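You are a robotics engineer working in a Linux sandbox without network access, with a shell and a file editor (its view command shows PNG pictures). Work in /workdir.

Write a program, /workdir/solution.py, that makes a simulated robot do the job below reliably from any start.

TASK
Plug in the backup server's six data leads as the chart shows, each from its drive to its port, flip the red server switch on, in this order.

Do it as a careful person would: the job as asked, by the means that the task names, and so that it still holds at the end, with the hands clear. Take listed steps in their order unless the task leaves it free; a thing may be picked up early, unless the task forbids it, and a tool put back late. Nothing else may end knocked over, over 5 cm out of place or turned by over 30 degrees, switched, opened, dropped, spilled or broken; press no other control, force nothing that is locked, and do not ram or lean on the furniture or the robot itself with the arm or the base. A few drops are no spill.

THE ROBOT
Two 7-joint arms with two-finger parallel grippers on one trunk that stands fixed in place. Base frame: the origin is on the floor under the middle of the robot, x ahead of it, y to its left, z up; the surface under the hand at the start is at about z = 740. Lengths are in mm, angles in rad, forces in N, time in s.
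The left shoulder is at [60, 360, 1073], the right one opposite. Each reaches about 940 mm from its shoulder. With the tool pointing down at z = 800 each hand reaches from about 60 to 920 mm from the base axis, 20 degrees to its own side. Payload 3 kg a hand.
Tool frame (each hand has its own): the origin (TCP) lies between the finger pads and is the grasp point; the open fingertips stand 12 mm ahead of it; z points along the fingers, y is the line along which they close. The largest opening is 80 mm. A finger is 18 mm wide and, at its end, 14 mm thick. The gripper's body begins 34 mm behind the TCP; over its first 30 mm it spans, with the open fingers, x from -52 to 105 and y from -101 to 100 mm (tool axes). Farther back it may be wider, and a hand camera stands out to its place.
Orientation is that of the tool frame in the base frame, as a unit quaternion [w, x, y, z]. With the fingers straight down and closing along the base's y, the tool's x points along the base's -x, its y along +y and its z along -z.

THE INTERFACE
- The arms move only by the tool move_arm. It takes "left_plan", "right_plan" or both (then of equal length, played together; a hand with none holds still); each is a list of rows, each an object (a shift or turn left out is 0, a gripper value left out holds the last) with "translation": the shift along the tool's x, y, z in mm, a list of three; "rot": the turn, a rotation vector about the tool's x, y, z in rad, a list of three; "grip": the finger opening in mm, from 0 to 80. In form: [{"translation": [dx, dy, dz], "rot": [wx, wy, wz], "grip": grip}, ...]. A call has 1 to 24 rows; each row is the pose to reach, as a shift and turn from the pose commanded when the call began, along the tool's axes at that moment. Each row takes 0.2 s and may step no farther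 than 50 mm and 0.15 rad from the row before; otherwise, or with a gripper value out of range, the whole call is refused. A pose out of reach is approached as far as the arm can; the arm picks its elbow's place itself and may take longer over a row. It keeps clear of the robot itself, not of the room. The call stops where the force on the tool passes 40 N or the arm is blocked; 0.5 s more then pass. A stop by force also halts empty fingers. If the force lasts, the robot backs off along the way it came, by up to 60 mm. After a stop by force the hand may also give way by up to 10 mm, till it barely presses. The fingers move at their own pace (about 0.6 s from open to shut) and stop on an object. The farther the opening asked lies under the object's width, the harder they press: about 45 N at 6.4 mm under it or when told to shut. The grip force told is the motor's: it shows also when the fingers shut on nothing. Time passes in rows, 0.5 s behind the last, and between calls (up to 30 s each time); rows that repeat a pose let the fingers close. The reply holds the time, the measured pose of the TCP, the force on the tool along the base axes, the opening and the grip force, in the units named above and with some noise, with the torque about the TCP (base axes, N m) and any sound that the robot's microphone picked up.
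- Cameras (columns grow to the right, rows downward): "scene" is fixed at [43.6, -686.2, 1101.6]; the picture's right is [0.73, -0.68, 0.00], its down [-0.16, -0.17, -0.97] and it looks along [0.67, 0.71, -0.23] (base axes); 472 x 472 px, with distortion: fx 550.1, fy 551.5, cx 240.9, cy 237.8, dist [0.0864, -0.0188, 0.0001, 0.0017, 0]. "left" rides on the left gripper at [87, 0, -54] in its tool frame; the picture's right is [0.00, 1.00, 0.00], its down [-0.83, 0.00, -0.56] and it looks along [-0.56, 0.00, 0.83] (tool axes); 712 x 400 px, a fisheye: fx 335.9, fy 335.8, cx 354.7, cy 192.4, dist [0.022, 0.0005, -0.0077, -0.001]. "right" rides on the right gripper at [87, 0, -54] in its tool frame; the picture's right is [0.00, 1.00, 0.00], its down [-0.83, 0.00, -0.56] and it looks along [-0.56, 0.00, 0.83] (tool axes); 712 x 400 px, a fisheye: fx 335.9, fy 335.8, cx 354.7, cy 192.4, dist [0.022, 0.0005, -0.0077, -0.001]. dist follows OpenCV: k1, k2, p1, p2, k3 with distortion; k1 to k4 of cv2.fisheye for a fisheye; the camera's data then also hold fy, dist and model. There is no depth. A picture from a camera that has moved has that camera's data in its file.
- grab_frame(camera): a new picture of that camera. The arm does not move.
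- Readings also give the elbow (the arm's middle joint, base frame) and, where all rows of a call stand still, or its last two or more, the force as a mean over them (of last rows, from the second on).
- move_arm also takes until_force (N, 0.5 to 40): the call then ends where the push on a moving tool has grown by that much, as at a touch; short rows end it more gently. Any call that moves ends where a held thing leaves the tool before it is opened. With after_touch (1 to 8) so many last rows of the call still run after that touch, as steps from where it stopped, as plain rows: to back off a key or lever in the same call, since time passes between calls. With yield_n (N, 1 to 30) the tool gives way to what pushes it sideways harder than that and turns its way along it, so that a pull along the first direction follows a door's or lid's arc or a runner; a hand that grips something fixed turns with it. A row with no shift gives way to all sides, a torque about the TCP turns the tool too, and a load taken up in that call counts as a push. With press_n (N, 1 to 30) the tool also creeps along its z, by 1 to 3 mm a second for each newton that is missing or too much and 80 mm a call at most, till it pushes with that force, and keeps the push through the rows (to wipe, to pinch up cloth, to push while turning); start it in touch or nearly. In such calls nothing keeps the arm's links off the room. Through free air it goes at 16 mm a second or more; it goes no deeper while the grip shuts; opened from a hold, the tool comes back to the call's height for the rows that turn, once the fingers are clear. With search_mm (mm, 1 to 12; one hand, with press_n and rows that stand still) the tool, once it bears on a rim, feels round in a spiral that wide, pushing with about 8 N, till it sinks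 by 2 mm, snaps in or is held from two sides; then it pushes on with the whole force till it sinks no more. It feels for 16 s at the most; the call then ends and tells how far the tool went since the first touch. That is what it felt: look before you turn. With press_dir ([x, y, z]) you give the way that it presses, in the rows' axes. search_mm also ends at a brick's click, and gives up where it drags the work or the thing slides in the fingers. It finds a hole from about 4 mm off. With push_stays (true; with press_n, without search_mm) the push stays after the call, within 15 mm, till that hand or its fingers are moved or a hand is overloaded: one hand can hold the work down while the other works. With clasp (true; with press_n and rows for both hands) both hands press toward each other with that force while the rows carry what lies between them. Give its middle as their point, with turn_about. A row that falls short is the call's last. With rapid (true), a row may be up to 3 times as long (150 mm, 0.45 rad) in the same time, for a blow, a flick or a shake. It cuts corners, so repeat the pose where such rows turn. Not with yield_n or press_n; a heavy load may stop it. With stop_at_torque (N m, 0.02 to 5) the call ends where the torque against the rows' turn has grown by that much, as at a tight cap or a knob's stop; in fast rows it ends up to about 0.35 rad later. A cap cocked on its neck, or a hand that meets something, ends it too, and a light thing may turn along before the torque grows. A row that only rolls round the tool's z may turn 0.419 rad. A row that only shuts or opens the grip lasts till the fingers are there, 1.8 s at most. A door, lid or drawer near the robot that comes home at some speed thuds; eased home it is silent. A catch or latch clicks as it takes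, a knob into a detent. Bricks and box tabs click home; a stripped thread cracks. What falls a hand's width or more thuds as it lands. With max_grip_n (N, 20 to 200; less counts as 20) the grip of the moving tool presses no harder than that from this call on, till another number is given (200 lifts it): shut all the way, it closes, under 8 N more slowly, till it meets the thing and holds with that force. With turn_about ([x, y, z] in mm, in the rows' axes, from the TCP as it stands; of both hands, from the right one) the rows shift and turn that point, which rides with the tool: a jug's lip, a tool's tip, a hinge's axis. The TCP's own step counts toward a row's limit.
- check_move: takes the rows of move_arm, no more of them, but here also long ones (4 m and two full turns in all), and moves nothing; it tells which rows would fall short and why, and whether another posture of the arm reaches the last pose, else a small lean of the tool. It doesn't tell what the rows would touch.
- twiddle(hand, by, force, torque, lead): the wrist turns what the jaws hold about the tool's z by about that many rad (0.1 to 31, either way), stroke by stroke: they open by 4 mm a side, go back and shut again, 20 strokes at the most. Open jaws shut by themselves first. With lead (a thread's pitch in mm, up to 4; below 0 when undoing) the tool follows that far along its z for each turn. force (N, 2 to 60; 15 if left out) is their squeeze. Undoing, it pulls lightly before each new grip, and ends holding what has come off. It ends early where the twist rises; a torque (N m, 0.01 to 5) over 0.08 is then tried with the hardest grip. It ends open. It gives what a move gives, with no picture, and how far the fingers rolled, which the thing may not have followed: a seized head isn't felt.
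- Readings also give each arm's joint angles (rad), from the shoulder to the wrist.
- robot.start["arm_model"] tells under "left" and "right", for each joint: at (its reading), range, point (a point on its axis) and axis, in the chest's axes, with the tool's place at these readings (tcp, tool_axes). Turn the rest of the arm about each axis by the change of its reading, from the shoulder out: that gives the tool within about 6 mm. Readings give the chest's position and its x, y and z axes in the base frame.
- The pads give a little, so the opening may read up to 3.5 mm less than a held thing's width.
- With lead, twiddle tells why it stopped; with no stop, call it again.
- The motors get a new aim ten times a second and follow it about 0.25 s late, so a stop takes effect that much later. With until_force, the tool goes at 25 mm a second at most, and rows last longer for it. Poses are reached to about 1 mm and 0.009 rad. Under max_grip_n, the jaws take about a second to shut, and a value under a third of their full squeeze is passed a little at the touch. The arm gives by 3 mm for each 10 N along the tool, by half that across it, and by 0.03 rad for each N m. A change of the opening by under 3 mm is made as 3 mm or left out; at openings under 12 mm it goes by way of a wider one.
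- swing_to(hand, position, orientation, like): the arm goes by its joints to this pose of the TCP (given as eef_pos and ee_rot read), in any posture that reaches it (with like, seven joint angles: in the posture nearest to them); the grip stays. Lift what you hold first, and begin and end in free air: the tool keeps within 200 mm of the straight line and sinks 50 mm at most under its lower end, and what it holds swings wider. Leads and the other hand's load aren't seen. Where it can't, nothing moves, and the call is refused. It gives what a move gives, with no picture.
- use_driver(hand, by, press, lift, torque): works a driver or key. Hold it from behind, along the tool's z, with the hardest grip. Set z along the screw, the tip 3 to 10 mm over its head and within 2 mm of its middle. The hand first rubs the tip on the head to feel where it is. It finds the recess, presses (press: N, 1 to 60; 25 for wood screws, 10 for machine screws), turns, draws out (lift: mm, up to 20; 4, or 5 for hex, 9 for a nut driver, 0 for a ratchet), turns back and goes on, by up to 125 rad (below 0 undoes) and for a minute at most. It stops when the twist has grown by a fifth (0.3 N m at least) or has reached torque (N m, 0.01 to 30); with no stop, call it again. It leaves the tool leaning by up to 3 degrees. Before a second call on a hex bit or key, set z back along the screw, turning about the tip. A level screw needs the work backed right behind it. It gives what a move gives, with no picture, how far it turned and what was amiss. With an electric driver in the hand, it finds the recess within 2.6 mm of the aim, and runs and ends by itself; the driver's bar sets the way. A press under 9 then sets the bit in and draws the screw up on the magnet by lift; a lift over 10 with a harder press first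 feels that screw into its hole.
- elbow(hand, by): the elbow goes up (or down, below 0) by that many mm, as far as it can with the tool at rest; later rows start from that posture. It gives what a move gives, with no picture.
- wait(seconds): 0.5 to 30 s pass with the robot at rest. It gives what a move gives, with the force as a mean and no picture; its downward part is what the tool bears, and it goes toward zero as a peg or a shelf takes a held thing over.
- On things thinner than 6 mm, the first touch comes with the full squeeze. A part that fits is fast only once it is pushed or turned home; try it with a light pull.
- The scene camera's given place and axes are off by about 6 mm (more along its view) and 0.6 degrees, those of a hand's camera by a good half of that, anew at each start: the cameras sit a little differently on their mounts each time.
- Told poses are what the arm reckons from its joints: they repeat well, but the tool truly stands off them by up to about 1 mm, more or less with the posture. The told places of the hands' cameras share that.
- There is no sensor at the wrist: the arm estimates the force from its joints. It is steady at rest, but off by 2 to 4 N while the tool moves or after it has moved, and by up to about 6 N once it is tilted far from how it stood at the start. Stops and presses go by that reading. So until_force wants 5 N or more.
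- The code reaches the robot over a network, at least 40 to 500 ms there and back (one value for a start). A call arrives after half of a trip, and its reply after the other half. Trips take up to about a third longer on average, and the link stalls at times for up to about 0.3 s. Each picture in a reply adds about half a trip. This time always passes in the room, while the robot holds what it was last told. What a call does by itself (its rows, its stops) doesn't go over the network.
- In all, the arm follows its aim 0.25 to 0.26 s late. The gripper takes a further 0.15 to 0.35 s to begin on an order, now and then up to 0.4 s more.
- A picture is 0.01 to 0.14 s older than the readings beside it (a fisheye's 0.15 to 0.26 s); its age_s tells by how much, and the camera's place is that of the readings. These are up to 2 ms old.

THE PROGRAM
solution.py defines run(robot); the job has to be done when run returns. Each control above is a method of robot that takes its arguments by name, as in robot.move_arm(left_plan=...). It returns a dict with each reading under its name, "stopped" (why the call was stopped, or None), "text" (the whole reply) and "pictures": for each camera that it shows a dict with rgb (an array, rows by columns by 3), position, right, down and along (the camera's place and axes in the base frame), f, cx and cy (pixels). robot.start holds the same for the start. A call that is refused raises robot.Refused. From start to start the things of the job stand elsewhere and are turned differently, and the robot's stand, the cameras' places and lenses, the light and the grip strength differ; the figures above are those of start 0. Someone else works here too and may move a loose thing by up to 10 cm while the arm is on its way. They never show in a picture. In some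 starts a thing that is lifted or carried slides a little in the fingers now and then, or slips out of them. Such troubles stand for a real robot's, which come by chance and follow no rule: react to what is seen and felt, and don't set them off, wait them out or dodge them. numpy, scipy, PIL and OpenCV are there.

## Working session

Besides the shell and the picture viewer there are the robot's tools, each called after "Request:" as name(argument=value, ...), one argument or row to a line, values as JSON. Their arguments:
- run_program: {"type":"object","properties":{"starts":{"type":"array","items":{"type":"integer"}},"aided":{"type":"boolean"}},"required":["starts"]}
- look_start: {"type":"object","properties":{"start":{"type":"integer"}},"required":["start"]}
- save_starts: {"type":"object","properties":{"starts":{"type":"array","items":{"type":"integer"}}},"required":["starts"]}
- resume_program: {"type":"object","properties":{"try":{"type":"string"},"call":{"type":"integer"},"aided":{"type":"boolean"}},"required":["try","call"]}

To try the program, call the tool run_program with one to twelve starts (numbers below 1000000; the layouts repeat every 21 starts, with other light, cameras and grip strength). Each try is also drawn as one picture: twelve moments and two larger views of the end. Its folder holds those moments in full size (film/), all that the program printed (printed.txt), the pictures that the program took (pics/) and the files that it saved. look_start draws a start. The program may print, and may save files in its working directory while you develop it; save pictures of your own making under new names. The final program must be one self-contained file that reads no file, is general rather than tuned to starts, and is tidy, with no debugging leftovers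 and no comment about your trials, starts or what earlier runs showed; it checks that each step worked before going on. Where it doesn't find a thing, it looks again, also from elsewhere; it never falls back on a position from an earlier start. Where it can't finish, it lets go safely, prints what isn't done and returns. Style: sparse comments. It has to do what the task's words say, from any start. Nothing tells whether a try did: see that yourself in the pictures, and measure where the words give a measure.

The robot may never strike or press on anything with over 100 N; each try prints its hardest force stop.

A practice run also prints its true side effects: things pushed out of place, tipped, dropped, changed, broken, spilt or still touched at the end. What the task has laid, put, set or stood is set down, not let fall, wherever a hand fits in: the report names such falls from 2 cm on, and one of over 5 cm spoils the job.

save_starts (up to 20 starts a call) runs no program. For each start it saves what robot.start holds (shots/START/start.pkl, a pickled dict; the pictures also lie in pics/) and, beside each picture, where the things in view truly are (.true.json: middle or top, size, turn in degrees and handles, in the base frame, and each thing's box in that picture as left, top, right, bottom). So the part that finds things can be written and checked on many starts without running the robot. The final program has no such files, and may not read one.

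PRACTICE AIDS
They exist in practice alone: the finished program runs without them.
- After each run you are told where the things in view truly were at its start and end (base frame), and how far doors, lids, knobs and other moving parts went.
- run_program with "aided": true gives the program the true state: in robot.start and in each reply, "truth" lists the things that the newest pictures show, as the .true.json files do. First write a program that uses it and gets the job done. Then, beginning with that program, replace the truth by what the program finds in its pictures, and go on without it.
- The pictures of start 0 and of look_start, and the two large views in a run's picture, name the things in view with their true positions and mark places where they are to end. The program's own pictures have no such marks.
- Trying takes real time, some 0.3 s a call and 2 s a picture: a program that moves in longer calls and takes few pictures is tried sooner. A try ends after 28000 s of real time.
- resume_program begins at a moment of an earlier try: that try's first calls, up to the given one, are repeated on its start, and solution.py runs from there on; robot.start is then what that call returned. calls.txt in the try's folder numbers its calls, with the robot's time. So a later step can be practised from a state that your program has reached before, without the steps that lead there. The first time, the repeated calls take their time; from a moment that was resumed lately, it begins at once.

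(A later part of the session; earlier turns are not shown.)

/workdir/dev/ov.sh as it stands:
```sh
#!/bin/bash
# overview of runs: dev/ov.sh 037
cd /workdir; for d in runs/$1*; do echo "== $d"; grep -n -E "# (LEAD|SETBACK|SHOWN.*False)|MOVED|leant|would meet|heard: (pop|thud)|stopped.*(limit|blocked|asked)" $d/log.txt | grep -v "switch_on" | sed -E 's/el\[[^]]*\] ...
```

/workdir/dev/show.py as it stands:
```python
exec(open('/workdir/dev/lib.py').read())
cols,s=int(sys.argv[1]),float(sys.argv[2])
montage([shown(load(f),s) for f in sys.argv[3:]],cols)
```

Request:
run_program(
  starts=[79,101,99,84,65,81,69,67,100,122,94,118],
  aided=true,
)

```text
start 79: the program ran to its end; ended at 1711 s after 1137 calls; force stops 1, the hardest at 40 N; side effects: none; picture: runs/049_start79/film.png
truly, at the start (base frame, mm): red data lead middle [725.0, 141.0, 744.0]; red plug middle [618.0, 167.0, 746.0], turned -91.0 degrees; red plug middle [618.0, 119.0, 746.0], turned -90.0 degrees; yellow data lead middle [564.0, -380.0, 743.0]; yellow plug middle [457.0, -360.0, 746.0], turned -88.0 degrees; yellow plug middle [458.0, -407.0, 746.0], turned -88.0 degrees; green data lead middle [659.0, 289.0, 743.0]; green plug middle [566.0, 347.0, 746.0], turned -109.0 degrees; green plug middle [550.0, 302.0, 746.0], turned -110.0 degrees; blue data lead middle [796.0, -565.0, 743.0]; blue plug middle [711.0, -497.0, 746.0], turned -116.0 degrees; blue plug middle [690.0, -540.0, 746.0], turned -116.0 degrees; white data lead middle [652.0, 184.0, 743.0]; white plug middle [543.0, 185.0, 746.0], turned -79.0 degrees; white plug middle [553.0, 138.0, 746.0], turned -79.0 degrees; purple data lead middle [672.0, -318.0, 743.0]
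truly, at the end (base frame, mm): red data lead middle [662.0, 181.0, 743.0]; red plug middle [568.0, 107.0, 746.0], turned -45.0 degrees; red plug middle [607.0, 108.0, 746.0], turned -60.0 degrees; yellow data lead middle [650.0, -97.0, 876.0]; yellow plug middle [688.0, -9.0, 870.0], turned -177.0 degrees; yellow plug middle [554.0, -97.0, 792.0], turned 2.0 degrees; green data lead middle [614.0, -4.0, 864.0]; green plug middle [548.0, 23.0, 792.0], turned -175.0 degrees; green plug middle [690.0, -49.0, 870.0], turned -179.0 degrees; blue data lead middle [615.0, -82.0, 864.0]; blue plug middle [559.0, -177.0, 792.0], turned 5.0 degrees; blue plug middle [692.0, -89.0, 870.0], turned 5.0 degrees; white data lead middle [656.0, -48.0, 874.0]; white plug middle [552.0, -57.0, 792.0], turned -175.0 degrees; white plug middle [694.0, -129.0, 870.0], turned 4.0 degrees; purple data lead middle [645.0, -102.0, 881.0]
truly, parts that move: red server switch turns from 0 (shut) to 26 (open) degrees: -0 at the start, -0 to -0 on the way, -0 at the end
Not done: the red lead is not plugged in: no red plug was found within reach.
Not done: the switch was left off.

start 101: the program ran to its end; ended at 1162 s after 736 calls; force stops 1, the hardest at 40 N; side effects: none; picture: runs/049_start101/film.png
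truly, at the start (base frame, mm): red data lead middle [651.0, 130.0, 744.0]; red plug middle [574.0, 208.0, 746.0], turned -124.0 degrees; red plug middle [548.0, 168.0, 746.0], turned -123.0 degrees; yellow data lead middle [708.0, -391.0, 743.0]; yellow plug middle [609.0, -345.0, 746.0], turned -102.0 degrees; yellow plug middle [599.0, -392.0, 746.0], turned -102.0 degrees; green data lead middle [707.0, 401.0, 743.0]; green plug middle [606.0, 442.0, 746.0], turned -99.0 degrees; green plug middle [598.0, 395.0, 746.0], turned -99.0 degrees; blue data lead middle [719.0, -524.0, 743.0]; blue plug middle [622.0, -474.0, 746.0], turned -105.0 degrees; blue plug middle [610.0, -520.0, 746.0], turned -105.0 degrees; white data lead middle [589.0, 208.0, 743.0]; white plug middle [502.0, 274.0, 746.0], turned -115.0 degrees; white plug middle [482.0, 230.0, 746.0], turned -115.0 degrees; purple data lead middle [531.0, -152.0, 743.0]
truly, at the end (base frame, mm): red data lead middle [707.0, -18.0, 881.0]; red plug middle [748.0, 56.0, 870.0], turned -174.0 degrees; red plug middle [616.0, 2.0, 792.0], turned 6.0 degrees; yellow data lead middle [720.0, -73.0, 876.0]; yellow plug middle [752.0, 17.0, 870.0], turned -176.0 degrees; yellow plug middle [624.0, -77.0, 792.0], turned 4.0 degrees; green data lead middle [676.0, -35.0, 875.0]; green plug middle [756.0, -23.0, 870.0], turned -175.0 degrees; green plug middle [611.0, 42.0, 792.0], turned 4.0 degrees; blue data lead middle [685.0, -58.0, 865.0]; blue plug middle [632.0, -157.0, 792.0], turned 8.0 degrees; blue plug middle [761.0, -62.0, 870.0], turned 8.0 degrees; white data lead middle [723.0, -23.0, 874.0]; white plug middle [620.0, -38.0, 792.0], turned -172.0 degrees; white plug middle [766.0, -102.0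, 870.0], turned 7.0 degrees; purple data lead middle [676.0, -115.0, 872.0]
switch truth [] 16
All six leads are plugged in, and the server is on.

start 99: the program ran to its end; ended at 1207 s after 718 calls; force stops 1, the hardest at 40 N; side effects: none; picture: runs/049_start99/film.png
truly, at the start (base frame, mm): red data lead middle [489.0, -10.0, 743.0]; red plug middle [412.0, 69.0, 746.0], turned -123.0 degrees; red plug middle [386.0, 29.0, 746.0], turned -123.0 degrees; yellow data lead middle [561.0, -418.0, 743.0]; yellow plug middle [460.0, -370.0, 746.0], turned -99.0 degrees; yellow plug middle [453.0, -425.0, 746.0], turned -106.0 degrees; green data lead middle [534.0, 318.0, 744.0]; green plug middle [443.0, 384.0, 746.0], turned -112.0 degrees; green plug middle [430.0, 337.0, 746.0], turned -113.0 degrees; blue data lead middle [537.0, -443.0, 744.0]; blue plug middle [434.0, -480.0, 746.0], turned -57.0 degrees; blue plug middle [460.0, -521.0, 746.0], turned -58.0 degrees; white data lead middle [565.0, 240.0, 744.0]; white plug middle [467.0, 283.0, 747.0], turned -94.0 degrees; white plug middle [454.0, 239.0, 746.0], turned -103.0 degrees; purple data lead middle [509.0, -263.0, 743.0]
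truly, at the end (base frame, mm): red data lead middle [654.0, -56.0, 871.0]; red plug middle [602.0, -57.0, 792.0], turned 177.0 degrees; red plug middle [741.0, -21.0, 870.0], turned 178.0 degrees; yellow data lead middle [696.0, -145.0, 875.0]; yellow plug middle [600.0, -137.0, 792.0], turned 178.0 degrees; yellow plug middle [740.0, -61.0, 870.0], turned -3.0 degrees; green data lead middle [662.0, -103.0, 874.0]; green plug middle [739.0, -101.0, 870.0], turned 178.0 degrees; green plug middle [604.0, -17.0, 792.0], turned -4.0 degrees; blue data lead middle [671.0, -153.0, 841.0]; blue plug middle [738.0, -141.0, 870.0], turned -1.0 degrees; blue plug middle [597.0, -217.0, 792.0], turned 0.0 degrees; white data lead middle [706.0, -97.0, 874.0]; white plug middle [601.0, -97.0, 792.0], turned -180.0 degrees; white plug middle [737.0, -181.0, 870.0], turned 0.0 degrees; purple data lead middle [686.0, -154.0, 903.0]
truly, parts that move: red server switch turns from 0 (shut) to 26 (open) degrees: 26 at the start, 26 to 26 on the way, 26 at the end
switch truth [26.0] 16
All six leads are plugged in, and the server is on.

start 84: the program ran to its end; ended at 1516 s after 755 calls; force stops 0; side effects: none; picture: runs/049_start84/film.png
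truly, at the start (base frame, mm): red data lead middle [552.0, 209.0, 743.0]; red plug middle [449.0, 239.0, 746.0], turned -98.0 degrees; red plug middle [442.0, 192.0, 746.0], turned -98.0 degrees; yellow data lead middle [603.0, -272.0, 743.0]; yellow plug middle [510.0, -216.0, 746.0], turned -112.0 degrees; yellow plug middle [493.0, -261.0, 746.0], turned -112.0 degrees; green data lead middle [682.0, 455.0, 744.0]; green plug middle [603.0, 533.0, 746.0], turned -125.0 degrees; green plug middle [587.0, 499.0, 746.0], turned -128.0 degrees; blue data lead middle [778.0, -306.0, 743.0]; blue plug middle [669.0, -317.0, 746.0], turned -71.0 degrees; blue plug middle [684.0, -363.0, 746.0], turned -71.0 degrees; white data lead middle [703.0, 378.0, 744.0]; white plug middle [597.0, 381.0, 746.0], turned -78.0 degrees; white plug middle [597.0, 341.0, 746.0], turned -84.0 degrees; purple data lead middle [582.0, -53.0, 743.0]
truly, at the end (base frame, mm): red data lead middle [727.0, 58.0, 890.0]; red plug middle [777.0, 132.0, 870.0], turned 179.0 degrees; red plug middle [639.0, 94.0, 792.0], turned 179.0 degrees; yellow data lead middle [741.0, 9.0, 876.0]; yellow plug middle [777.0, 92.0, 870.0], turned 178.0 degrees; yellow plug middle [639.0, 14.0, 792.0], turned -1.0 degrees; green data lead middle [706.0, 51.0, 857.0]; green plug middle [776.0, 52.0, 870.0], turned 178.0 degrees; green plug middle [640.0, 134.0, 792.0], turned -3.0 degrees; blue data lead middle [709.0, -4.0, 841.0]; blue plug middle [776.0, 12.0, 870.0], turned 0.0 degrees; blue plug middle [637.0, -66.0, 792.0], turned 1.0 degrees; white data lead middle [714.0, 40.0, 845.0]; white plug middle [776.0, -28.0, 870.0], turned 1.0 degrees; white plug middle [639.0, 54.0, 792.0], turned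 1.0 degrees; purple data lead middle [719.0, 3.0, 897.0]
truly, parts that move: red server switch turns from 0 (shut) to 26 (open) degrees: -0 at the start, -0 to 25.7 on the way, 25.7 at the end
switch truth [25.7] 16
All six leads are plugged in, and the server is on.

start 65: the program ran to its end; ended at 1439 s after 737 calls; force stops 1, the hardest at 40 N; side effects: none; picture: runs/049_start65/film.png
truly, at the start (base frame, mm): red data lead middle [596.0, 181.0, 745.0]; red plug middle [487.0, 166.0, 746.0], turned -68.0 degrees; red plug middle [505.0, 121.0, 746.0], turned -69.0 degrees; yellow data lead middle [599.0, -449.0, 743.0]; yellow plug middle [506.0, -392.0, 746.0], turned -109.0 degrees; yellow plug middle [490.0, -437.0, 746.0], turned -109.0 degrees; green data lead middle [748.0, 328.0, 743.0]; green plug middle [640.0, 344.0, 746.0], turned -86.0 degrees; green plug middle [643.0, 296.0, 746.0], turned -86.0 degrees; blue data lead middle [657.0, -529.0, 743.0]; blue plug middle [550.0, -507.0, 746.0], turned -89.0 degrees; blue plug middle [550.0, -555.0, 746.0], turned -89.0 degrees; white data lead middle [628.0, 209.0, 743.0]; white plug middle [544.0, 279.0, 746.0], turned -116.0 degrees; white plug middle [522.0, 236.0, 746.0], turned -114.0 degrees; purple data lead middle [642.0, -323.0, 743.0]
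truly, at the end (base frame, mm): red data lead middle [671.0, -12.0, 871.0]; red plug middle [756.0, 27.0, 870.0], turned -1.0 degrees; red plug middle [618.0, -14.0, 792.0], turned 0.0 degrees; yellow data lead middle [715.0, -100.0, 874.0]; yellow plug middle [756.0, -14.0, 870.0], turned 179.0 degrees; yellow plug middle [619.0, -94.0, 792.0], turned 0.0 degrees; green data lead middle [681.0, -59.0, 872.0]; green plug middle [757.0, -53.0, 870.0], turned 180.0 degrees; green plug middle [618.0, 26.0, 792.0], turned -2.0 degrees; blue data lead middle [691.0, -111.0, 841.0]; blue plug middle [757.0, -93.0, 870.0], turned 2.0 degrees; blue plug middle [619.0, -174.0, 792.0], turned 2.0 degrees; white data lead middle [724.0, -51.0, 874.0]; white plug middle [619.0, -54.0, 792.0], turned -178.0 degrees; white plug middle [758.0, -133.0, 870.0], turned 1.0 degrees; purple data lead middle [706.0, -104.0, 888.0]
truly, parts that move: red server switch turns from 0 (shut) to 26 (open) degrees: 26 at the start, 26 to 26 on the way, 26 at the end
switch truth [26.0] 16
All six leads are plugged in, and the server is on.

start 81: the program ran to its end; ended at 1283 s after 740 calls; force stops 0; side effects: none; picture: runs/049_start81/film.png
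truly, at the start (base frame, mm): red data lead middle [665.0, 176.0, 743.0]; red plug middle [566.0, 222.0, 746.0], turned -103.0 degrees; red plug middle [556.0, 176.0, 746.0], turned -103.0 degrees; yellow data lead middle [726.0, -412.0, 743.0]; yellow plug middle [642.0, -342.0, 746.0], turned -117.0 degrees; yellow plug middle [620.0, -385.0, 746.0], turned -117.0 degrees; green data lead middle [568.0, 239.0, 743.0]; green plug middle [462.0, 267.0, 746.0], turned -92.0 degrees; green plug middle [460.0, 219.0, 746.0], turned -92.0 degrees; blue data lead middle [597.0, -563.0, 743.0]; blue plug middle [525.0, -481.0, 746.0], turned -126.0 degrees; blue plug middle [497.0, -519.0, 746.0], turned -126.0 degrees; white data lead middle [672.0, 287.0, 743.0]; white plug middle [573.0, 334.0, 746.0], turned -103.0 degrees; white plug middle [562.0, 288.0, 746.0], turned -103.0 degrees; purple data lead middle [614.0, -234.0, 743.0]
truly, at the end (base frame, mm): red data lead middle [627.0, 4.0, 871.0]; red plug middle [576.0, -2.0, 792.0], turned -179.0 degrees; red plug middle [713.0, 42.0, 870.0], turned -180.0 degrees; yellow data lead middle [674.0, -85.0, 875.0]; yellow plug middle [714.0, 2.0, 870.0], turned -179.0 degrees; yellow plug middle [578.0, -82.0, 792.0], turned 1.0 degrees; green data lead middle [636.0, -42.0, 879.0]; green plug middle [715.0, -38.0, 870.0], turned 180.0 degrees; green plug middle [575.0, 38.0, 792.0], turned 0.0 degrees; blue data lead middle [651.0, -97.0, 841.0]; blue plug middle [716.0, -78.0, 870.0], turned 3.0 degrees; blue plug middle [580.0, -162.0, 792.0], turned 3.0 degrees; white data lead middle [681.0, -35.0, 874.0]; white plug middle [577.0, -42.0, 792.0], turned -177.0 degrees; white plug middle [718.0, -118.0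, 870.0], turned 2.0 degrees; purple data lead middle [654.0, -89.0, 903.0]
truly, parts that move: red server switch turns from 0 (shut) to 26 (open) degrees: 25.9 at the start, 25.9 to 25.9 on the way, 25.9 at the end
switch truth [25.9] 16
All six leads are plugged in, and the server is on.

start 69: the program ran to its end; ended at 1136 s after 725 calls; force stops 0; side effects: none; picture: runs/049_start69/film.png
truly, at the start (base frame, mm): red data lead middle [630.0, 116.0, 743.0]; red plug middle [524.0, 141.0, 746.0], turned -91.0 degrees; red plug middle [523.0, 93.0, 746.0], turned -91.0 degrees; yellow data lead middle [589.0, -316.0, 743.0]; yellow plug middle [480.0, -307.0, 746.0], turned -82.0 degrees; yellow plug middle [487.0, -355.0, 746.0], turned -82.0 degrees; green data lead middle [655.0, 270.0, 743.0]; green plug middle [577.0, 347.0, 746.0], turned -122.0 degrees; green plug middle [552.0, 306.0, 746.0], turned -122.0 degrees; blue data lead middle [554.0, -415.0, 743.0]; blue plug middle [445.0, -425.0, 746.0], turned -72.0 degrees; blue plug middle [460.0, -471.0, 746.0], turned -72.0 degrees; white data lead middle [587.0, 282.0, 746.0]; white plug middle [475.0, 274.0, 746.0], turned -53.0 degrees; white plug middle [504.0, 236.0, 746.0], turned -53.0 degrees; purple data lead middle [744.0, -313.0, 743.0]
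truly, at the end (base frame, mm): red data lead middle [648.0, -70.0, 882.0]; red plug middle [690.0, 3.0, 870.0], turned -175.0 degrees; red plug middle [558.0, -52.0, 792.0], turned 6.0 degrees; yellow data lead middle [662.0, -127.0, 875.0]; yellow plug middle [695.0, -37.0, 870.0], turned -174.0 degrees; yellow plug middle [566.0, -131.0, 792.0], turned 6.0 degrees; green data lead middle [618.0, -89.0, 873.0]; green plug middle [698.0, -77.0, 870.0], turned -174.0 degrees; green plug middle [553.0, -12.0, 792.0], turned 4.0 degrees; blue data lead middle [626.0, -112.0, 865.0]; blue plug middle [575.0, -211.0, 792.0], turned 8.0 degrees; blue plug middle [703.0, -116.0, 870.0], turned 7.0 degrees; white data lead middle [669.0, -76.0, 871.0]; white plug middle [562.0, -92.0, 792.0], turned 5.0 degrees; white plug middle [708.0, -156.0, 870.0], turned 8.0 degrees; purple data lead middle [647.0, -133.0, 895.0]
truly, parts that move: red server switch turns from 0 (shut) to 26 (open) degrees: 26 at the start, 26 to 26 on the way, 26 at the end
switch truth [26.0] 15
All six leads are plugged in, and the server is on.

start 67: the program ran to its end; ended at 1149 s after 727 calls; force stops 0; side effects: none; picture: runs/049_start67/film.png
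truly, at the start (base frame, mm): red data lead middle [636.0, 187.0, 743.0]; red plug middle [528.0, 171.0, 746.0], turned -69.0 degrees; red plug middle [545.0, 126.0, 746.0], turned -69.0 degrees; yellow data lead middle [726.0, -405.0, 743.0]; yellow plug middle [620.0, -381.0, 746.0], turned -90.0 degrees; yellow plug middle [619.0, -429.0, 746.0], turned -90.0 degrees; green data lead middle [696.0, 282.0, 743.0]; green plug middle [611.0, 351.0, 746.0], turned -117.0 degrees; green plug middle [590.0, 309.0, 746.0], turned -117.0 degrees; blue data lead middle [643.0, -471.0, 743.0]; blue plug middle [540.0, -427.0, 746.0], turned -95.0 degrees; blue plug middle [536.0, -475.0, 746.0], turned -95.0 degrees; white data lead middle [718.0, 146.0, 743.0]; white plug middle [611.0, 165.0, 746.0], turned -88.0 degrees; white plug middle [613.0, 117.0, 746.0], turned -87.0 degrees; purple data lead middle [830.0, -330.0, 743.0]
truly, at the end (base frame, mm): red data lead middle [678.0, -69.0, 882.0]; red plug middle [740.0, -11.0, 870.0], turned 169.0 degrees; red plug middle [597.0, -24.0, 792.0], turned -11.0 degrees; yellow data lead middle [666.0, -78.0, 860.0]; yellow plug middle [582.0, -102.0, 792.0], turned 169.0 degrees; yellow plug middle [732.0, -50.0, 870.0], turned 167.0 degrees; green data lead middle [675.0, -21.0, 855.0]; green plug middle [604.0, 15.0, 792.0], turned 170.0 degrees; green plug middle [725.0, -89.0, 870.0], turned 167.0 degrees; blue data lead middle [641.0, -98.0, 865.0]; blue plug middle [566.0, -181.0, 792.0], turned -10.0 degrees; blue plug middle [717.0, -129.0, 870.0], turned -9.0 degrees; white data lead middle [692.0, -80.0, 875.0]; white plug middle [589.0, -63.0, 792.0], turned 171.0 degrees; white plug middle [709.0,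 -168.0, 870.0], turned -10.0 degrees; purple data lead middle [662.0, -130.0, 886.0]
truly, parts that move: red server switch turns from 0 (shut) to 26 (open) degrees: 26 at the start, 26 to 26 on the way, 26 at the end
switch truth [26.0] 16
All six leads are plugged in, and the server is on.

start 100: the program ran to its end; ended at 1237 s after 762 calls; force stops 1, the hardest at 40 N; side effects: none; picture: runs/049_start100/film.png
truly, at the start (base frame, mm): red data lead middle [725.0, 141.0, 744.0]; red plug middle [618.0, 167.0, 746.0], turned -91.0 degrees; red plug middle [618.0, 119.0, 746.0], turned -90.0 degrees; yellow data lead middle [564.0, -380.0, 743.0]; yellow plug middle [457.0, -360.0, 746.0], turned -88.0 degrees; yellow plug middle [458.0, -407.0, 746.0], turned -88.0 degrees; green data lead middle [659.0, 289.0, 743.0]; green plug middle [566.0, 347.0, 746.0], turned -109.0 degrees; green plug middle [550.0, 302.0, 746.0], turned -110.0 degrees; blue data lead middle [796.0, -565.0, 743.0]; blue plug middle [711.0, -497.0, 746.0], turned -116.0 degrees; blue plug middle [690.0, -540.0, 746.0], turned -116.0 degrees; white data lead middle [652.0, 184.0, 743.0]; white plug middle [543.0, 185.0, 746.0], turned -79.0 degrees; white plug middle [553.0, 138.0, 746.0], turned -79.0 degrees; purple data lead middle [672.0, -318.0, 743.0]
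truly, at the end (base frame, mm): red data lead middle [607.0, -7.0, 924.0]; red plug middle [685.0, 31.0, 870.0], turned -177.0 degrees; red plug middle [550.0, -17.0, 792.0], turned -177.0 degrees; yellow data lead middle [650.0, -97.0, 876.0]; yellow plug middle [688.0, -9.0, 870.0], turned -178.0 degrees; yellow plug middle [554.0, -97.0, 792.0], turned 2.0 degrees; green data lead middle [609.0, -57.0, 875.0]; green plug middle [690.0, -49.0, 870.0], turned -179.0 degrees; green plug middle [547.0, 23.0, 792.0], turned 1.0 degrees; blue data lead middle [615.0, -80.0, 871.0]; blue plug middle [559.0, -177.0, 792.0], turned 5.0 degrees; blue plug middle [692.0, -89.0, 870.0], turned 5.0 degrees; white data lead middle [655.0, -47.0, 873.0]; white plug middle [552.0, -57.0, 792.0], turned -175.0 degrees; white plug middle [695.0, -129.0, 870.0], turned 4.0 degrees; purple data lead middle [636.0, -102.0, 892.0]
truly, parts that move: red server switch turns from 0 (shut) to 26 (open) degrees: 26 at the start, 26 to 26 on the way, 26 at the end
switch truth [26.0] 14
All six leads are plugged in, and the server is on.

start 122: the program ran to its end; ended at 1418 s after 792 calls; force stops 0; side effects: none; picture: runs/049_start122/film.png
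truly, at the start (base frame, mm): red data lead middle [651.0, 130.0, 744.0]; red plug middle [574.0, 208.0, 746.0], turned -124.0 degrees; red plug middle [548.0, 168.0, 746.0], turned -123.0 degrees; yellow data lead middle [708.0, -391.0, 743.0]; yellow plug middle [609.0, -345.0, 746.0], turned -102.0 degrees; yellow plug middle [599.0, -392.0, 746.0], turned -102.0 degrees; green data lead middle [707.0, 401.0, 743.0]; green plug middle [606.0, 442.0, 746.0], turned -99.0 degrees; green plug middle [598.0, 395.0, 746.0], turned -99.0 degrees; blue data lead middle [719.0, -524.0, 743.0]; blue plug middle [622.0, -474.0, 746.0], turned -105.0 degrees; blue plug middle [610.0, -520.0, 746.0], turned -105.0 degrees; white data lead middle [589.0, 208.0, 743.0]; white plug middle [502.0, 274.0, 746.0], turned -115.0 degrees; white plug middle [482.0, 230.0, 746.0], turned -115.0 degrees; purple data lead middle [531.0, -152.0, 743.0]
truly, at the end (base frame, mm): red data lead middle [704.0, -19.0, 881.0]; red plug middle [749.0, 57.0, 870.0], turned -174.0 degrees; red plug middle [615.0, 2.0, 792.0], turned 6.0 degrees; yellow data lead middle [715.0, -81.0, 890.0]; yellow plug middle [753.0, 17.0, 870.0], turned -174.0 degrees; yellow plug middle [624.0, -77.0, 792.0], turned -173.0 degrees; green data lead middle [679.0, -36.0, 870.0]; green plug middle [757.0, -23.0, 870.0], turned -175.0 degrees; green plug middle [611.0, 42.0, 792.0], turned 4.0 degrees; blue data lead middle [695.0, -87.0, 833.0]; blue plug middle [761.0, -63.0, 870.0], turned 8.0 degrees; blue plug middle [632.0, -157.0, 792.0], turned 8.0 degrees; white data lead middle [722.0, -23.0, 874.0]; white plug middle [620.0, -37.0, 792.0], turned -172.0 degrees; white plug middle [765.0, -102.0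, 870.0], turned 7.0 degrees; purple data lead middle [717.0, -88.0, 898.0]
truly, parts that move: red server switch turns from 0 (shut) to 26 (open) degrees: 26 at the start, 26 to 26 on the way, 26 at the end
switch truth [26.0] 14
All six leads are plugged in, and the server is on.

start 94: the program ran to its end; ended at 2035 s after 1104 calls; force stops 2, the hardest at 40 N; side effects: none; picture: runs/049_start94/film.png
truly, at the start (base frame, mm): red data lead middle [553.0, 37.0, 743.0]; red plug middle [463.0, 99.0, 746.0], turned -110.0 degrees; red plug middle [445.0, 55.0, 746.0], turned -113.0 degrees; yellow data lead middle [542.0, -405.0, 743.0]; yellow plug middle [433.0, -392.0, 746.0], turned -84.0 degrees; yellow plug middle [438.0, -440.0, 746.0], turned -84.0 degrees; green data lead middle [558.0, 262.0, 743.0]; green plug middle [469.0, 326.0, 746.0], turned -113.0 degrees; green plug middle [450.0, 281.0, 746.0], turned -113.0 degrees; blue data lead middle [591.0, -560.0, 743.0]; blue plug middle [490.0, -518.0, 746.0], turned -100.0 degrees; blue plug middle [482.0, -565.0, 746.0], turned -100.0 degrees; white data lead middle [563.0, 152.0, 743.0]; white plug middle [478.0, 220.0, 746.0], turned -116.0 degrees; white plug middle [457.0, 177.0, 746.0], turned -116.0 degrees; purple data lead middle [556.0, -328.0, 743.0]
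truly, at the end (base frame, mm): red data lead middle [702.0, -53.0, 881.0]; red plug middle [751.0, 22.0, 872.0], turned -175.0 degrees; red plug middle [615.0, -28.0, 793.0], turned 4.0 degrees; yellow data lead middle [693.0, -54.0, 844.0]; yellow plug middle [621.0, -108.0, 793.0], turned -175.0 degrees; yellow plug middle [753.0, -17.0, 870.0], turned -177.0 degrees; green data lead middle [702.0, 17.0, 871.0]; green plug middle [612.0, 12.0, 792.0], turned 5.0 degrees; green plug middle [756.0, -57.0, 870.0], turned -177.0 degrees; blue data lead middle [693.0, -117.0, 840.0]; blue plug middle [758.0, -97.0, 871.0], turned 5.0 degrees; blue plug middle [628.0, -188.0, 792.0], turned 7.0 degrees; white data lead middle [697.0, -110.0, 836.0]; white plug middle [762.0, -136.0, 871.0], turned 6.0 degrees; white plug middle [619.0, -68.0, 791.0], turned 3.0 degrees; purple data lead middle [706.0, -111.0, 884.0]
switch truth [] 16
All six leads are plugged in, and the server is on.

start 118: the program ran to its end; ended at 1338 s after 733 calls; force stops 0; side effects: none; picture: runs/049_start118/film.png
truly, at the start (base frame, mm): red data lead middle [602.0, 91.0, 743.0]; red plug middle [519.0, 163.0, 746.0], turned -119.0 degrees; red plug middle [496.0, 121.0, 746.0], turned -119.0 degrees; yellow data lead middle [623.0, -396.0, 743.0]; yellow plug middle [518.0, -366.0, 746.0], turned -93.0 degrees; yellow plug middle [515.0, -414.0, 746.0], turned -93.0 degrees; green data lead middle [537.0, 353.0, 743.0]; green plug middle [433.0, 321.0, 746.0], turned -60.0 degrees; green plug middle [456.0, 279.0, 746.0], turned -60.0 degrees; blue data lead middle [739.0, -629.0, 743.0]; blue plug middle [670.0, -543.0, 746.0], turned -128.0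 degrees; blue plug middle [640.0, -581.0, 746.0], turned -128.0 degrees; white data lead middle [718.0, 298.0, 743.0]; white plug middle [609.0, 287.0, 746.0], turned -72.0 degrees; white plug middle [624.0, 242.0, 746.0], turned -72.0 degrees; purple data lead middle [578.0, -228.0, 743.0]
truly, at the end (base frame, mm): red data lead middle [723.0, -7.0, 870.0]; red plug middle [672.0, -9.0, 792.0], turned 177.0 degrees; red plug middle [810.0, 26.0, 870.0], turned 176.0 degrees; yellow data lead middle [763.0, -99.0, 875.0]; yellow plug middle [809.0, -15.0, 870.0], turned 177.0 degrees; yellow plug middle [668.0, -89.0, 792.0], turned -4.0 degrees; green data lead middle [728.0, -55.0, 876.0]; green plug middle [807.0, -54.0, 870.0], turned 176.0 degrees; green plug middle [673.0, 31.0, 792.0], turned -4.0 degrees; blue data lead middle [739.0, -109.0, 840.0]; blue plug middle [806.0, -94.0, 870.0], turned -1.0 degrees; blue plug middle [665.0, -169.0, 792.0], turned 0.0 degrees; white data lead middle [775.0, -49.0, 873.0]; white plug middle [671.0, -49.0, 792.0], turned 180.0 degrees; white plug middle [805.0, -134.0, 870.0], turned -1.0 degrees; purple data lead middle [744.0, -168.0, 845.0]
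truly, parts that move: red server switch turns from 0 (shut) to 26 (open) degrees: -0 at the start, -0 to 26 on the way, 26 at the end
switch truth [26.0] 16
All six leads are plugged in, and the server is on.
```

```bash
cd /workdir; dev/ov.sh 049 24; grep -n "TABLE" runs/049_start79/log.txt | sed -n '9,22p' | cut -c1-200; grep -n "REACH" runs/049_start79/log.txt | head -5 | cut -c1-300
```

```text
== runs/049_start100
15:blue 137:white 252:green 359:yellow 
500:   # SETBACK insert a move ended early: out of reach
521:red 
531: 847.0 rpick move l p[596 136 764] hd67 ln0 w15.1 F[ 0 -1  1]  stopped in row 7 (left hand): the force on the tool changed by as much as was asked
634:purple 
== runs/049_start101
15:blue 
123: 191.3 bpress move l p[ 627 -158  800] hd6 ln48 w11.1 F[-2 -1  1]  the left tool went since the first touch: [2.4, 1.2, -8.9] | heard: snap | | stopped in row 8 (left hand): the force on the tool passed its
129:white 268:green 378:yellow 475:red 594:purple 
== runs/049_start118
15:blue 134:white 252:green 364:yellow 465:red 
478: 842.4 rdraw_out move l p[464 153 783] hd-29 ln16 w16.2 F[1 1 0]  stopped in row 5 (left hand): the force on the tool changed by as much as was asked
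593:purple 
== runs/049_start122
15:blue 126:white 262:green 369:yellow 502:red 
536: 950.6 rpick move l p[551 167 766] hd-36 ln0 w25.2 F[0 2 2]  stopped in row 8 (left hand): the force on the tool changed by as much as was asked
652:purple 
== runs/049_start65
15:blue 126:white 244:green 358:yellow 464:red 
578:1129.3 rpress move r p[613 -14 799] hd0 ln46 w11.2 F[ 0  1 -1]  the right tool went since the first touch: [-1.7, -0.2, -8.8] | heard: snap | | stopped in row 8 (right hand): the force on the tool passed it
584:purple 
== runs/049_start67
15:blue 125:white 240:green 348:yellow 446:red 556:purple 
== runs/049_start69
15:blue 128:white 254:green 365:yellow 469:red 581:purple 
== runs/049_start79
15:blue 141:white 263:green 386:yellow 
464: 674.3 ypress move l p[688  -4 877] hd-87 ln50 w16.1 F[2 1 2]  heard: snap | | stopped in row 7 (left hand): the force on the tool passed its limit at 40 N 
486:red 
501:   # SETBACK home_in the red plug was not seen from close by
546:   # SETBACK home_in the red plug was not seen from close by
591:   # SETBACK home_in the red plug was not seen from close by
642:   # SETBACK home_in the red plug was not seen from close by
677:   # SETBACK search no red plug was found within reach
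722:   # SETBACK home_in the red plug was not seen from close by
740:purple 880:red 
909:   # SETBACK search no red plug was found within reach
944:   # SETBACK search no red plug was found within reach
989:   # SETBACK home_in the red plug was not seen from close by
1024:   # SETBACK search no red plug was found within reach
1059:   # SETBACK search no red plug was found within reach
1094:   # SETBACK search no red plug was found within reach

== runs/049_start81
15:blue 134:white 267:green 375:yellow 475:red 601:purple 
== runs/049_start84
15:blue 126:white 
170:   # SETBACK let_hang the plug slipped out of the right hand
268:green 386:yellow 502:red 616:purple 
== runs/049_start94
15:blue 
109: 192.1 bpress move r p[ 760 -101  873] hd94 ln49 w17.0 F[0 1 1]  the right tool went since the first touch: [-1.1, 1.9, -7.9] | heard: snap | | stopped in row 8 (right hand): the force on the tool passed it
128:white 
295: 519.4 wpress move r p[ 764 -140  873] hd95 ln52 w16.9 F[-5  0  3]  | stopped in row 4 (right hand): the force on the tool passed its limit at 40 N 
300:   # SETBACK insert the white plug did not go in
389:green 
423: 722.6 gpick move l p[477 294 760] hd-33 ln0 w15.0 F[0 0 2]  | stopped in row 9 (left hand): the force on the tool changed by as much as was asked
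530:yellow 
752:   # SETBACK insert the yellow plug did not go in
769:1278.5 yunplug move l p[755 -12 905] hd-86 ln50 w16.2 F[-1  2  0]  heard: pop | 
885:red 
898:1499.7 rdraw_out move l p[370 236 786] hd-20 ln20 w16.0 F[-1  2  0]  | stopped in row 13 (left hand): the force on the tool changed by as much as was asked
904:1512.7 rdraw_out move r p[569  58 780] hd-176 ln0 w11.9 F[-1  0  1]  | stopped in row 7 (right hand): the force on the tool changed by as much as was asked
986:   # FOLLOW 206 n 324 d [-2.1 -2.8 -0.5] [-2.  -4.3 -0.5] yaw 0.64 MOVED [-1.7 -4.3  0. ]
1045:purple 
== runs/049_start99
15:blue 
27:  64.5 bhoist move r p[ 400 -400 1285] hd90 ln0 w16.2 F[ 1 -1  0]  heard: thud
123:white 248:green 355:yellow 452:red 571:purple 
679:1138.0 ppress move l p[ 593 -177  800] hd-1 ln47 w11.3 F[-3  2  0]  the left tool went since the first touch: [0.1, -0.6, -4.6] | heard: snap | | stopped in row 8 (left hand): the force on the tool passed i

271:   # TABLE 82 [(0.92, [551.0, 302.0], 'd[ 1.  -0.  -0.2] yaw0 tilt90/90'), (0.84, [567.0, 347.0], 'd[ 0.9  0.2 -0.5] yaw-0 tilt91/90')]
389:   # TABLE 110 []
390:   # TABLE 111 [(0.88, [459.0, -408.0], 'd[ 0.8 -1.3  0.1] yaw-3 tilt90/90'), (0.85, [458.0, -361.0], 'd[ 0.7 -0.5  0.1] yaw-3 tilt90/90')]
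394:   # TABLE 112 [(0.77, [457.0, -360.0], 'd[-0.8  0.1  0.6] yaw-4 tilt89/90'), (0.7, [458.0, -408.0], 'd[-0.6 -0.7  0.6] yaw-1 tilt90/90')]
489:   # TABLE 133 [(0.96, [569.0, 107.0], 'd[ 0.2 -0.7  0.1] yaw3 tilt90/90'), (0.94, [608.0, 106.0], 'd[ 0.8 -1.9  0. ] yaw4 tilt90/90')]
490:   # TABLE 134 [(0.66, [611.0, 110.0], 'd[ 3.9  1.5 -0.1] yaw-7 tilt90/90'), (0.56, [570.0, 107.0], 'd[ 1.5 -0.6 -0.1] yaw-6 tilt90/90')]
494:   # TABLE 135 [(0.96, [568.0, 107.0], 'd[-0.5 -0.6  0.8] yaw-0 tilt90/90'), (0.96, [607.0, 107.0], 'd[-0.2 -1.3  0.6] yaw-0 tilt90/90')]
496:   # TABLE 136 [(0.97, [607.0, 107.0], 'd[-0.1 -1.4  0.6] yaw-0 tilt90/90'), (0.97, [568.0, 107.0], 'd[-0.4 -0.6  0.8] yaw-0 tilt90/90')]
498:   # TABLE 137 [(0.97, [607.0, 107.0], 'd[-0.  -1.7  0.4] yaw0 tilt90/90'), (0.96, [568.0, 107.0], 'd[-0.3 -0.8  0.5] yaw-0 tilt90/90')]
500:   # TABLE 138 [(0.97, [568.0, 107.0], 'd[-0.4 -0.5  0.8] yaw-0 tilt90/90'), (0.96, [607.0, 107.0], 'd[-0.2 -1.3  0.6] yaw-0 tilt90/90')]
510:   # TABLE 139 [(0.96, [569.0, 107.0], 'd[ 0.2 -0.7  0.1] yaw3 tilt90/90'), (0.94, [608.0, 106.0], 'd[ 0.6 -2.   0. ] yaw4 tilt90/90')]
511:   # TABLE 140 [(0.69, [610.0, 108.0], 'd[ 2.3 -0.2 -0.2] yaw-5 tilt90/90'), (0.51, [569.0, 106.0], 'd[ 0.8 -1.3 -0.1] yaw-3 tilt90/90')]
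514:   # TABLE 141 []
518:   # TABLE 142 [(0.77, [576.0, 116.0], 'd[8.  8.8 0.1] yaw-3 tilt91/90')]
```

```bash
cd /workdir; f() { sed -n "$2" runs/$1/log.txt | sed -E 's/el\[[^]]*\] q\[[^]]*\]//; s/stops so far[^|]*//; s/; the commanded pose.*//; s/\(the readings[^)]*\)//' | cut -c1-200; }; grep -E "PRESS|HELD|PORT|FOLLOW|SETB|LEAD" runs/049_start94/log.txt | cut -c1-140 | head -110; f 049_start100 '484,502p'
```

```text
   # LEAD blue
   # HELD 27 left off [-1.7 -0.  -0.8] lean 47 w 12.0 True d[-1.7 -3.6 -3.9] yaw-1 tilt3/3
   # HELD 36 right off [ 0.3  1.6 -0.3] lean 50 w 16.9 True d[-0.   3.1 -4.8] yaw-0 tilt14/15
   # FOLLOW 38 n 395 d [-0.1 -0.6 -1. ] [-0.1 -0.7 -1. ] yaw 0.03 
   # HELD 39 right off [ 0.3  2.1 -0.4] lean 49 w 16.9 True d[ 0.4  2.2 -5.6] yaw-0 tilt0/1
   # PRESS right {'press_n': 25} False depth 1.8
   # PRESS right {'press_n': 28, 'search_mm': 2.5} True depth 9.6
   # FOLLOW 40 n 320 d [-0.5 -0.1 -0.2] [-0.5  0.1 -0.2] yaw -0.09 
   # HELD 41 left off [-1.5 -0.2 -0.9] lean 46 w 12.0 True d[ 3.9 -0.1 -3.4] yaw0 tilt1/1
   # PORT [-1.3  0.3]
   # PRESS left {'press_n': 25} True depth 8.2
   # LEAD white
   # HELD 53 right off [ 0.4 -1.5 -0.5] lean 50 w 17.0 True d[ 0.6  0.5 -5.7] yaw-0 tilt3/2
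   # HELD 66 left off [ 0.2 -0.3 -0.8] lean 47 w 12.0 True d[-0.6 -3.9 -3. ] yaw-0 tilt16/16
   # FOLLOW 68 n 419 d [-0.  -0.7 -1.2] [ 0.  -0.8 -1.2] yaw 0.05 
   # HELD 69 right off [ 0.3 -1.8 -0.8] lean 50 w 17.0 True d[ 0.7  0.7 -5.9] yaw-0 tilt0/1
   # PRESS right {'press_n': 25} False depth 8.7
   # PRESS right {'press_n': 28, 'search_mm': 2.5} False depth 9.3
   # PRESS right {'press_n': 30} False depth 9.3
   # PRESS right {'press_n': 30} False depth 9.3
   # PRESS right {'press_n': 30} False depth 8.9
   # HELD 70 right off [ 0.2 -1.  -2.9] lean 50 w 16.9 True d[ 1.  -0.7 -5.8] yaw0 tilt0/2
   # PRESS right {'press_n': 25} False depth 1.5
   # PRESS right {'press_n': 28, 'search_mm': 2.5} False depth 7.0
   # PRESS right {'press_n': 30} False depth 7.1
   # PRESS right {'press_n': 30} False depth 7.2
   # PRESS right {'press_n': 30} False depth 7.1
   # HELD 71 right off [ 0.4 -1.2 -2.9] lean 50 w 16.9 True d[ 0.6 -0.3 -5.4] yaw-0 tilt1/3
   # PRESS right {'press_n': 25} False depth 7.1
   # PRESS right {'press_n': 28, 'search_mm': 2.5} False depth 7.1
   # PRESS right {'press_n': 30} False depth 7.0
   # PRESS right {'press_n': 30} False depth 6.9
   # PRESS right {'press_n': 30} False depth 7.1
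   # HELD 72 right off [ 0.6 -1.6 -2.9] lean 50 w 16.9 True d[ 1.2 -0.5 -5.6] yaw-0 tilt0/4
   # PRESS right {'press_n': 25} False depth 1.4
   # PRESS right {'press_n': 28, 'search_mm': 2.5} False depth 3.9
   # HELD 73 right off [ 0.4 -1.3 -3.4] lean 50 w 16.9 True d[ 0.3 -0.6 -6.3] yaw-0 tilt0/4
   # PRESS right {'press_n': 25} False depth 1.3
   # PRESS right {'press_n': 28, 'search_mm': 2.5} False depth 4.1
   # PRESS right {'press_n': 30} False depth 6.2
   # HELD 74 right off [ 0.4 -1.  -4.2] lean 50 w 16.9 False d[ 0.4 -0.  -6.2] yaw-1 tilt0/5
   # SETBACK insert the white plug did not go in
   # HELD 87 right off [ 0.2  2.6 -1. ] lean 50 w 16.3 True d[-0.6  2.8 -6. ] yaw1 tilt32/32
   # FOLLOW 89 n 414 d [-0.3 -0.7 -1.3] [-0.3 -0.6 -1.3] yaw -0.04 
   # HELD 90 right off [ 0.3  2.6 -1.2] lean 50 w 16.3 True d[ 0.4  0.5 -5.6] yaw1 tilt0/0
   # PRESS right {'press_n': 25} False depth 1.7
   # PRESS right {'press_n': 28, 'search_mm': 2.5} False depth 8.7
   # PRESS right {'press_n': 30} False depth 8.4
   # PRESS right {'press_n': 30} True depth 9.0
   # FOLLOW 91 n 358 d [-0.8 -0.5  0.2] [-0.8 -0.2  0.2] yaw -0.14 
   # HELD 92 left off [-0.1 -0.1 -0.9] lean 47 w 12.0 True d[ 4.1 -0.1 -3.8] yaw0 tilt0/0
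   # PORT [-1.   0.1]
   # PRESS left {'press_n': 25} False depth -1.2
   # PRESS left {'press_n': 28, 'search_mm': 2.5} True depth 7.8
   # LEAD green
   # HELD 113 right off [-4.8  0.4  1.2] lean 47 w 11.9 True d[ 0.9  2.7 -6.1] yaw0 tilt3/3
   # HELD 122 left off [-0.3  1.8 -0.7] lean 50 w 17.0 True d[-0.6 -3.6 -2.6] yaw1 tilt14/14
   # FOLLOW 124 n 309 d [-0.6 -1.8 -0.6] [-0.6 -2.1 -0.6] yaw 0.1 
   # HELD 125 left off [-0.2  1.8 -0.7] lean 50 w 17.0 True d[ 0.3 -4.2 -2.6] yaw0 tilt0/1
   # PRESS left {'press_n': 25} False depth -1.5
   # PRESS left {'press_n': 28, 'search_mm': 2.5} True depth 7.6
   # FOLLOW 126 n 379 d [-3.6 -1.6 -1. ] [-3.7 -0.5 -1. ] yaw -0.46 
   # HELD 127 right off [-4.6  0.2  1.4] lean 47 w 11.9 True d[ 0.6 -0.2 -6.1] yaw-0 tilt1/1
   # PORT [-0.   0.4]
   # PRESS right {'press_n': 25} True depth 10.6
   # LEAD yellow
   # HELD 136 left off [-0.3  2.7 -0.4] lean 50 w 16.9 True d[ 0.  -3.3 -3. ] yaw0 tilt2/2
   # HELD 145 right off [ 1.3  0.3 -0.7] lean 47 w 12.0 True d[ 2.1  0.7 -5.6] yaw-0 tilt13/13
   # FOLLOW 147 n 342 d [-0.5 -1.9 -0.5] [-0.5 -1.9 -0.5] yaw 0.0 
   # HELD 148 left off [-0.2  3.  -0.4] lean 50 w 16.9 True d[ 0.1 -3.4 -3. ] yaw0 tilt0/1
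   # PRESS left {'press_n': 25} False depth -1.4
   # PRESS left {'press_n': 28, 'search_mm': 2.5} True depth 7.8
   # FOLLOW 149 n 349 d [-3.3  0.3 -1.1] [-3.3  0.2 -1.1] yaw 0.04 
   # HELD 150 right off [ 1.7  0.3 -0.6] lean 47 w 12.0 True d[-2.  -0.3 -6.2] yaw-0 tilt0/2
   # PORT [-0.   0.4]
   # PRESS right {'press_n': 25} False depth 1.9
   # PRESS right {'press_n': 28, 'search_mm': 2.5} False depth 8.9
   # PRESS right {'press_n': 30} False depth 8.9
   # PRESS right {'press_n': 30} False depth 8.8
   # PRESS right {'press_n': 30} False depth 8.9
   # HELD 151 right off [1.3 0.3 0.3] lean 47 w 12.0 True d[-2.2  0.6 -6.8] yaw0 tilt1/3
   # PORT [-0.  0.]
   # PRESS right {'press_n': 25} False depth 2.8
   # PRESS right {'press_n': 28, 'search_mm': 2.5} False depth 9.9
   # PRESS right {'press_n': 30} False depth 9.9
   # PRESS right {'press_n': 30} False depth 10.0
   # PRESS right {'press_n': 30} False depth 9.8
   # HELD 152 right off [ 1.4  0.3 -0.5] lean 46 w 12.0 True d[-1.3  0.1 -6.1] yaw1 tilt0/2
   # PORT [-0.1  0.7]
   # PRESS right {'press_n': 25} False depth 2.4
   # PRESS right {'press_n': 28, 'search_mm': 2.5} False depth 9.1
   # PRESS right {'press_n': 30} False depth 9.2
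   # PRESS right {'press_n': 30} False depth 9.1
   # PRESS right {'press_n': 30} False depth 9.3
   # HELD 153 right off [ 1.5  0.3 -0.6] lean 46 w 12.0 True d[-1.3 -0.3 -7.1] yaw-0 tilt1/2
   # PORT [-0.  0.]
   # PRESS right {'press_n': 25} False depth 2.2
   # PRESS right {'press_n': 28, 'search_mm': 2.5} False depth 2.4
   # PRESS right {'press_n': 30} False depth 2.2
   # PRESS right {'press_n': 30} False depth 2.6
   # PRESS right {'press_n': 30} False depth 2.2
   # HELD 154 right off [ 1.7  0.2 -1.6] lean 46 w 12.0 True d[-2.2  0.2 -6.6] yaw-0 tilt1/2
   # PORT [-0.  0.]
   # PRESS right {'press_n': 25} False depth 2.0
   # PRESS right {'press_n': 28, 'search_mm': 2.5} False depth 2.5
   # PRESS right {'press_n': 30} False depth 2.4
   # PRESS right {'press_n': 30} False depth 2.6
   # PRESS right {'press_n': 30} False depth 3.4
   # HELD 155 right off [ 1.5  0.3 -1.8] lean 47 w 12.0 True d[-2.  -0.1 -7.3] yaw0 tilt1/2
   # PORT [-0.  0.]
 767.4 ypress move r p[546 -98 811] hd3 ln47 w11.2 F[2 0 1]  
   # PRESS right {'press_n': 28, 'search_mm': 2.5} False depth -2.6
 769.1 yinsert move r p[550 -97 826] hd3 ln48 w11.2 F[ 0  1 -1]  
   # HELD 130 right off [ 0.6 -0.4  0.3] lean 47 w 11.2 True d[-2.7 -1.3 -0.7] yaw-1 tilt0/1
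   # PORT [-0.  -0.5]
 771.2 yinsert move r p[553 -97 810] hd3 ln48 w11.2 F[0 1 2]  
 772.0 ypress move r p[552 -97 809] hd3 ln48 w11.2 F[1 1 2]  right hand out of reach, approached as far as the arm can: row 1 (row 1: joint 6 at its end (1 is at the shoulder); short by 0.0 mm and 0.0
 773.2 ypress move r p[552 -97 809] hd3 ln48 w11.2 F[1 1 1]  
   # PRESS right {'press_n': 25} False depth -0.1
 785.9 ypress move r p[552 -97 809] hd3 ln48 w11.2 F[1 1 2]  right hand out of reach, approached as far as the arm can: row 1, 2, 3, 4, 5, 6, 7, 8 (row 1: joint 6 at its end (1 is at the shoulder); sh
 787.1 ypress move r p[552 -97 809] hd3 ln48 w11.2 F[1 1 2]  
   # PRESS right {'press_n': 28, 'search_mm': 2.5} False depth -0.1
 788.8 yinsert move r p[550 -97 827] hd3 ln48 w11.2 F[ 2  0 -1]  
   # HELD 131 right off [ 0.3 -0.5  0.1] lean 48 w 11.2 True d[-2.1 -0.7 -0.8] yaw-1 tilt0/1
   # PORT [-0.  -0.5]
 790.3 yinsert move r p[542 -99 817] hd3 ln48 w11.2 F[4 2 2]  right hand out of reach, approached as far as the arm can: row 3 (row 3: joint 6 at its end (1 is at the shoulder); short by 8.0 mm and 0.
   # SETBACK insert a move ended early: out of reach
 791.6 ywithdraw move l p[ 470  350 1070] hd0 ln8 w30.3 F[1 0 0]  
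 793.0 yrise move l p[ 470  350 1070] hd0 ln8 w30.3 F[1 0 0]  
```

```bash
cd /workdir; python3 dev/show.py 2 1 runs/049_start79/133l_rsearch.pk runs/049_start79/135l_rhome_in.pk $(ls runs/049_start94/*overview.pk | sed -n '1p;4p')
```

```text
(no output)
```

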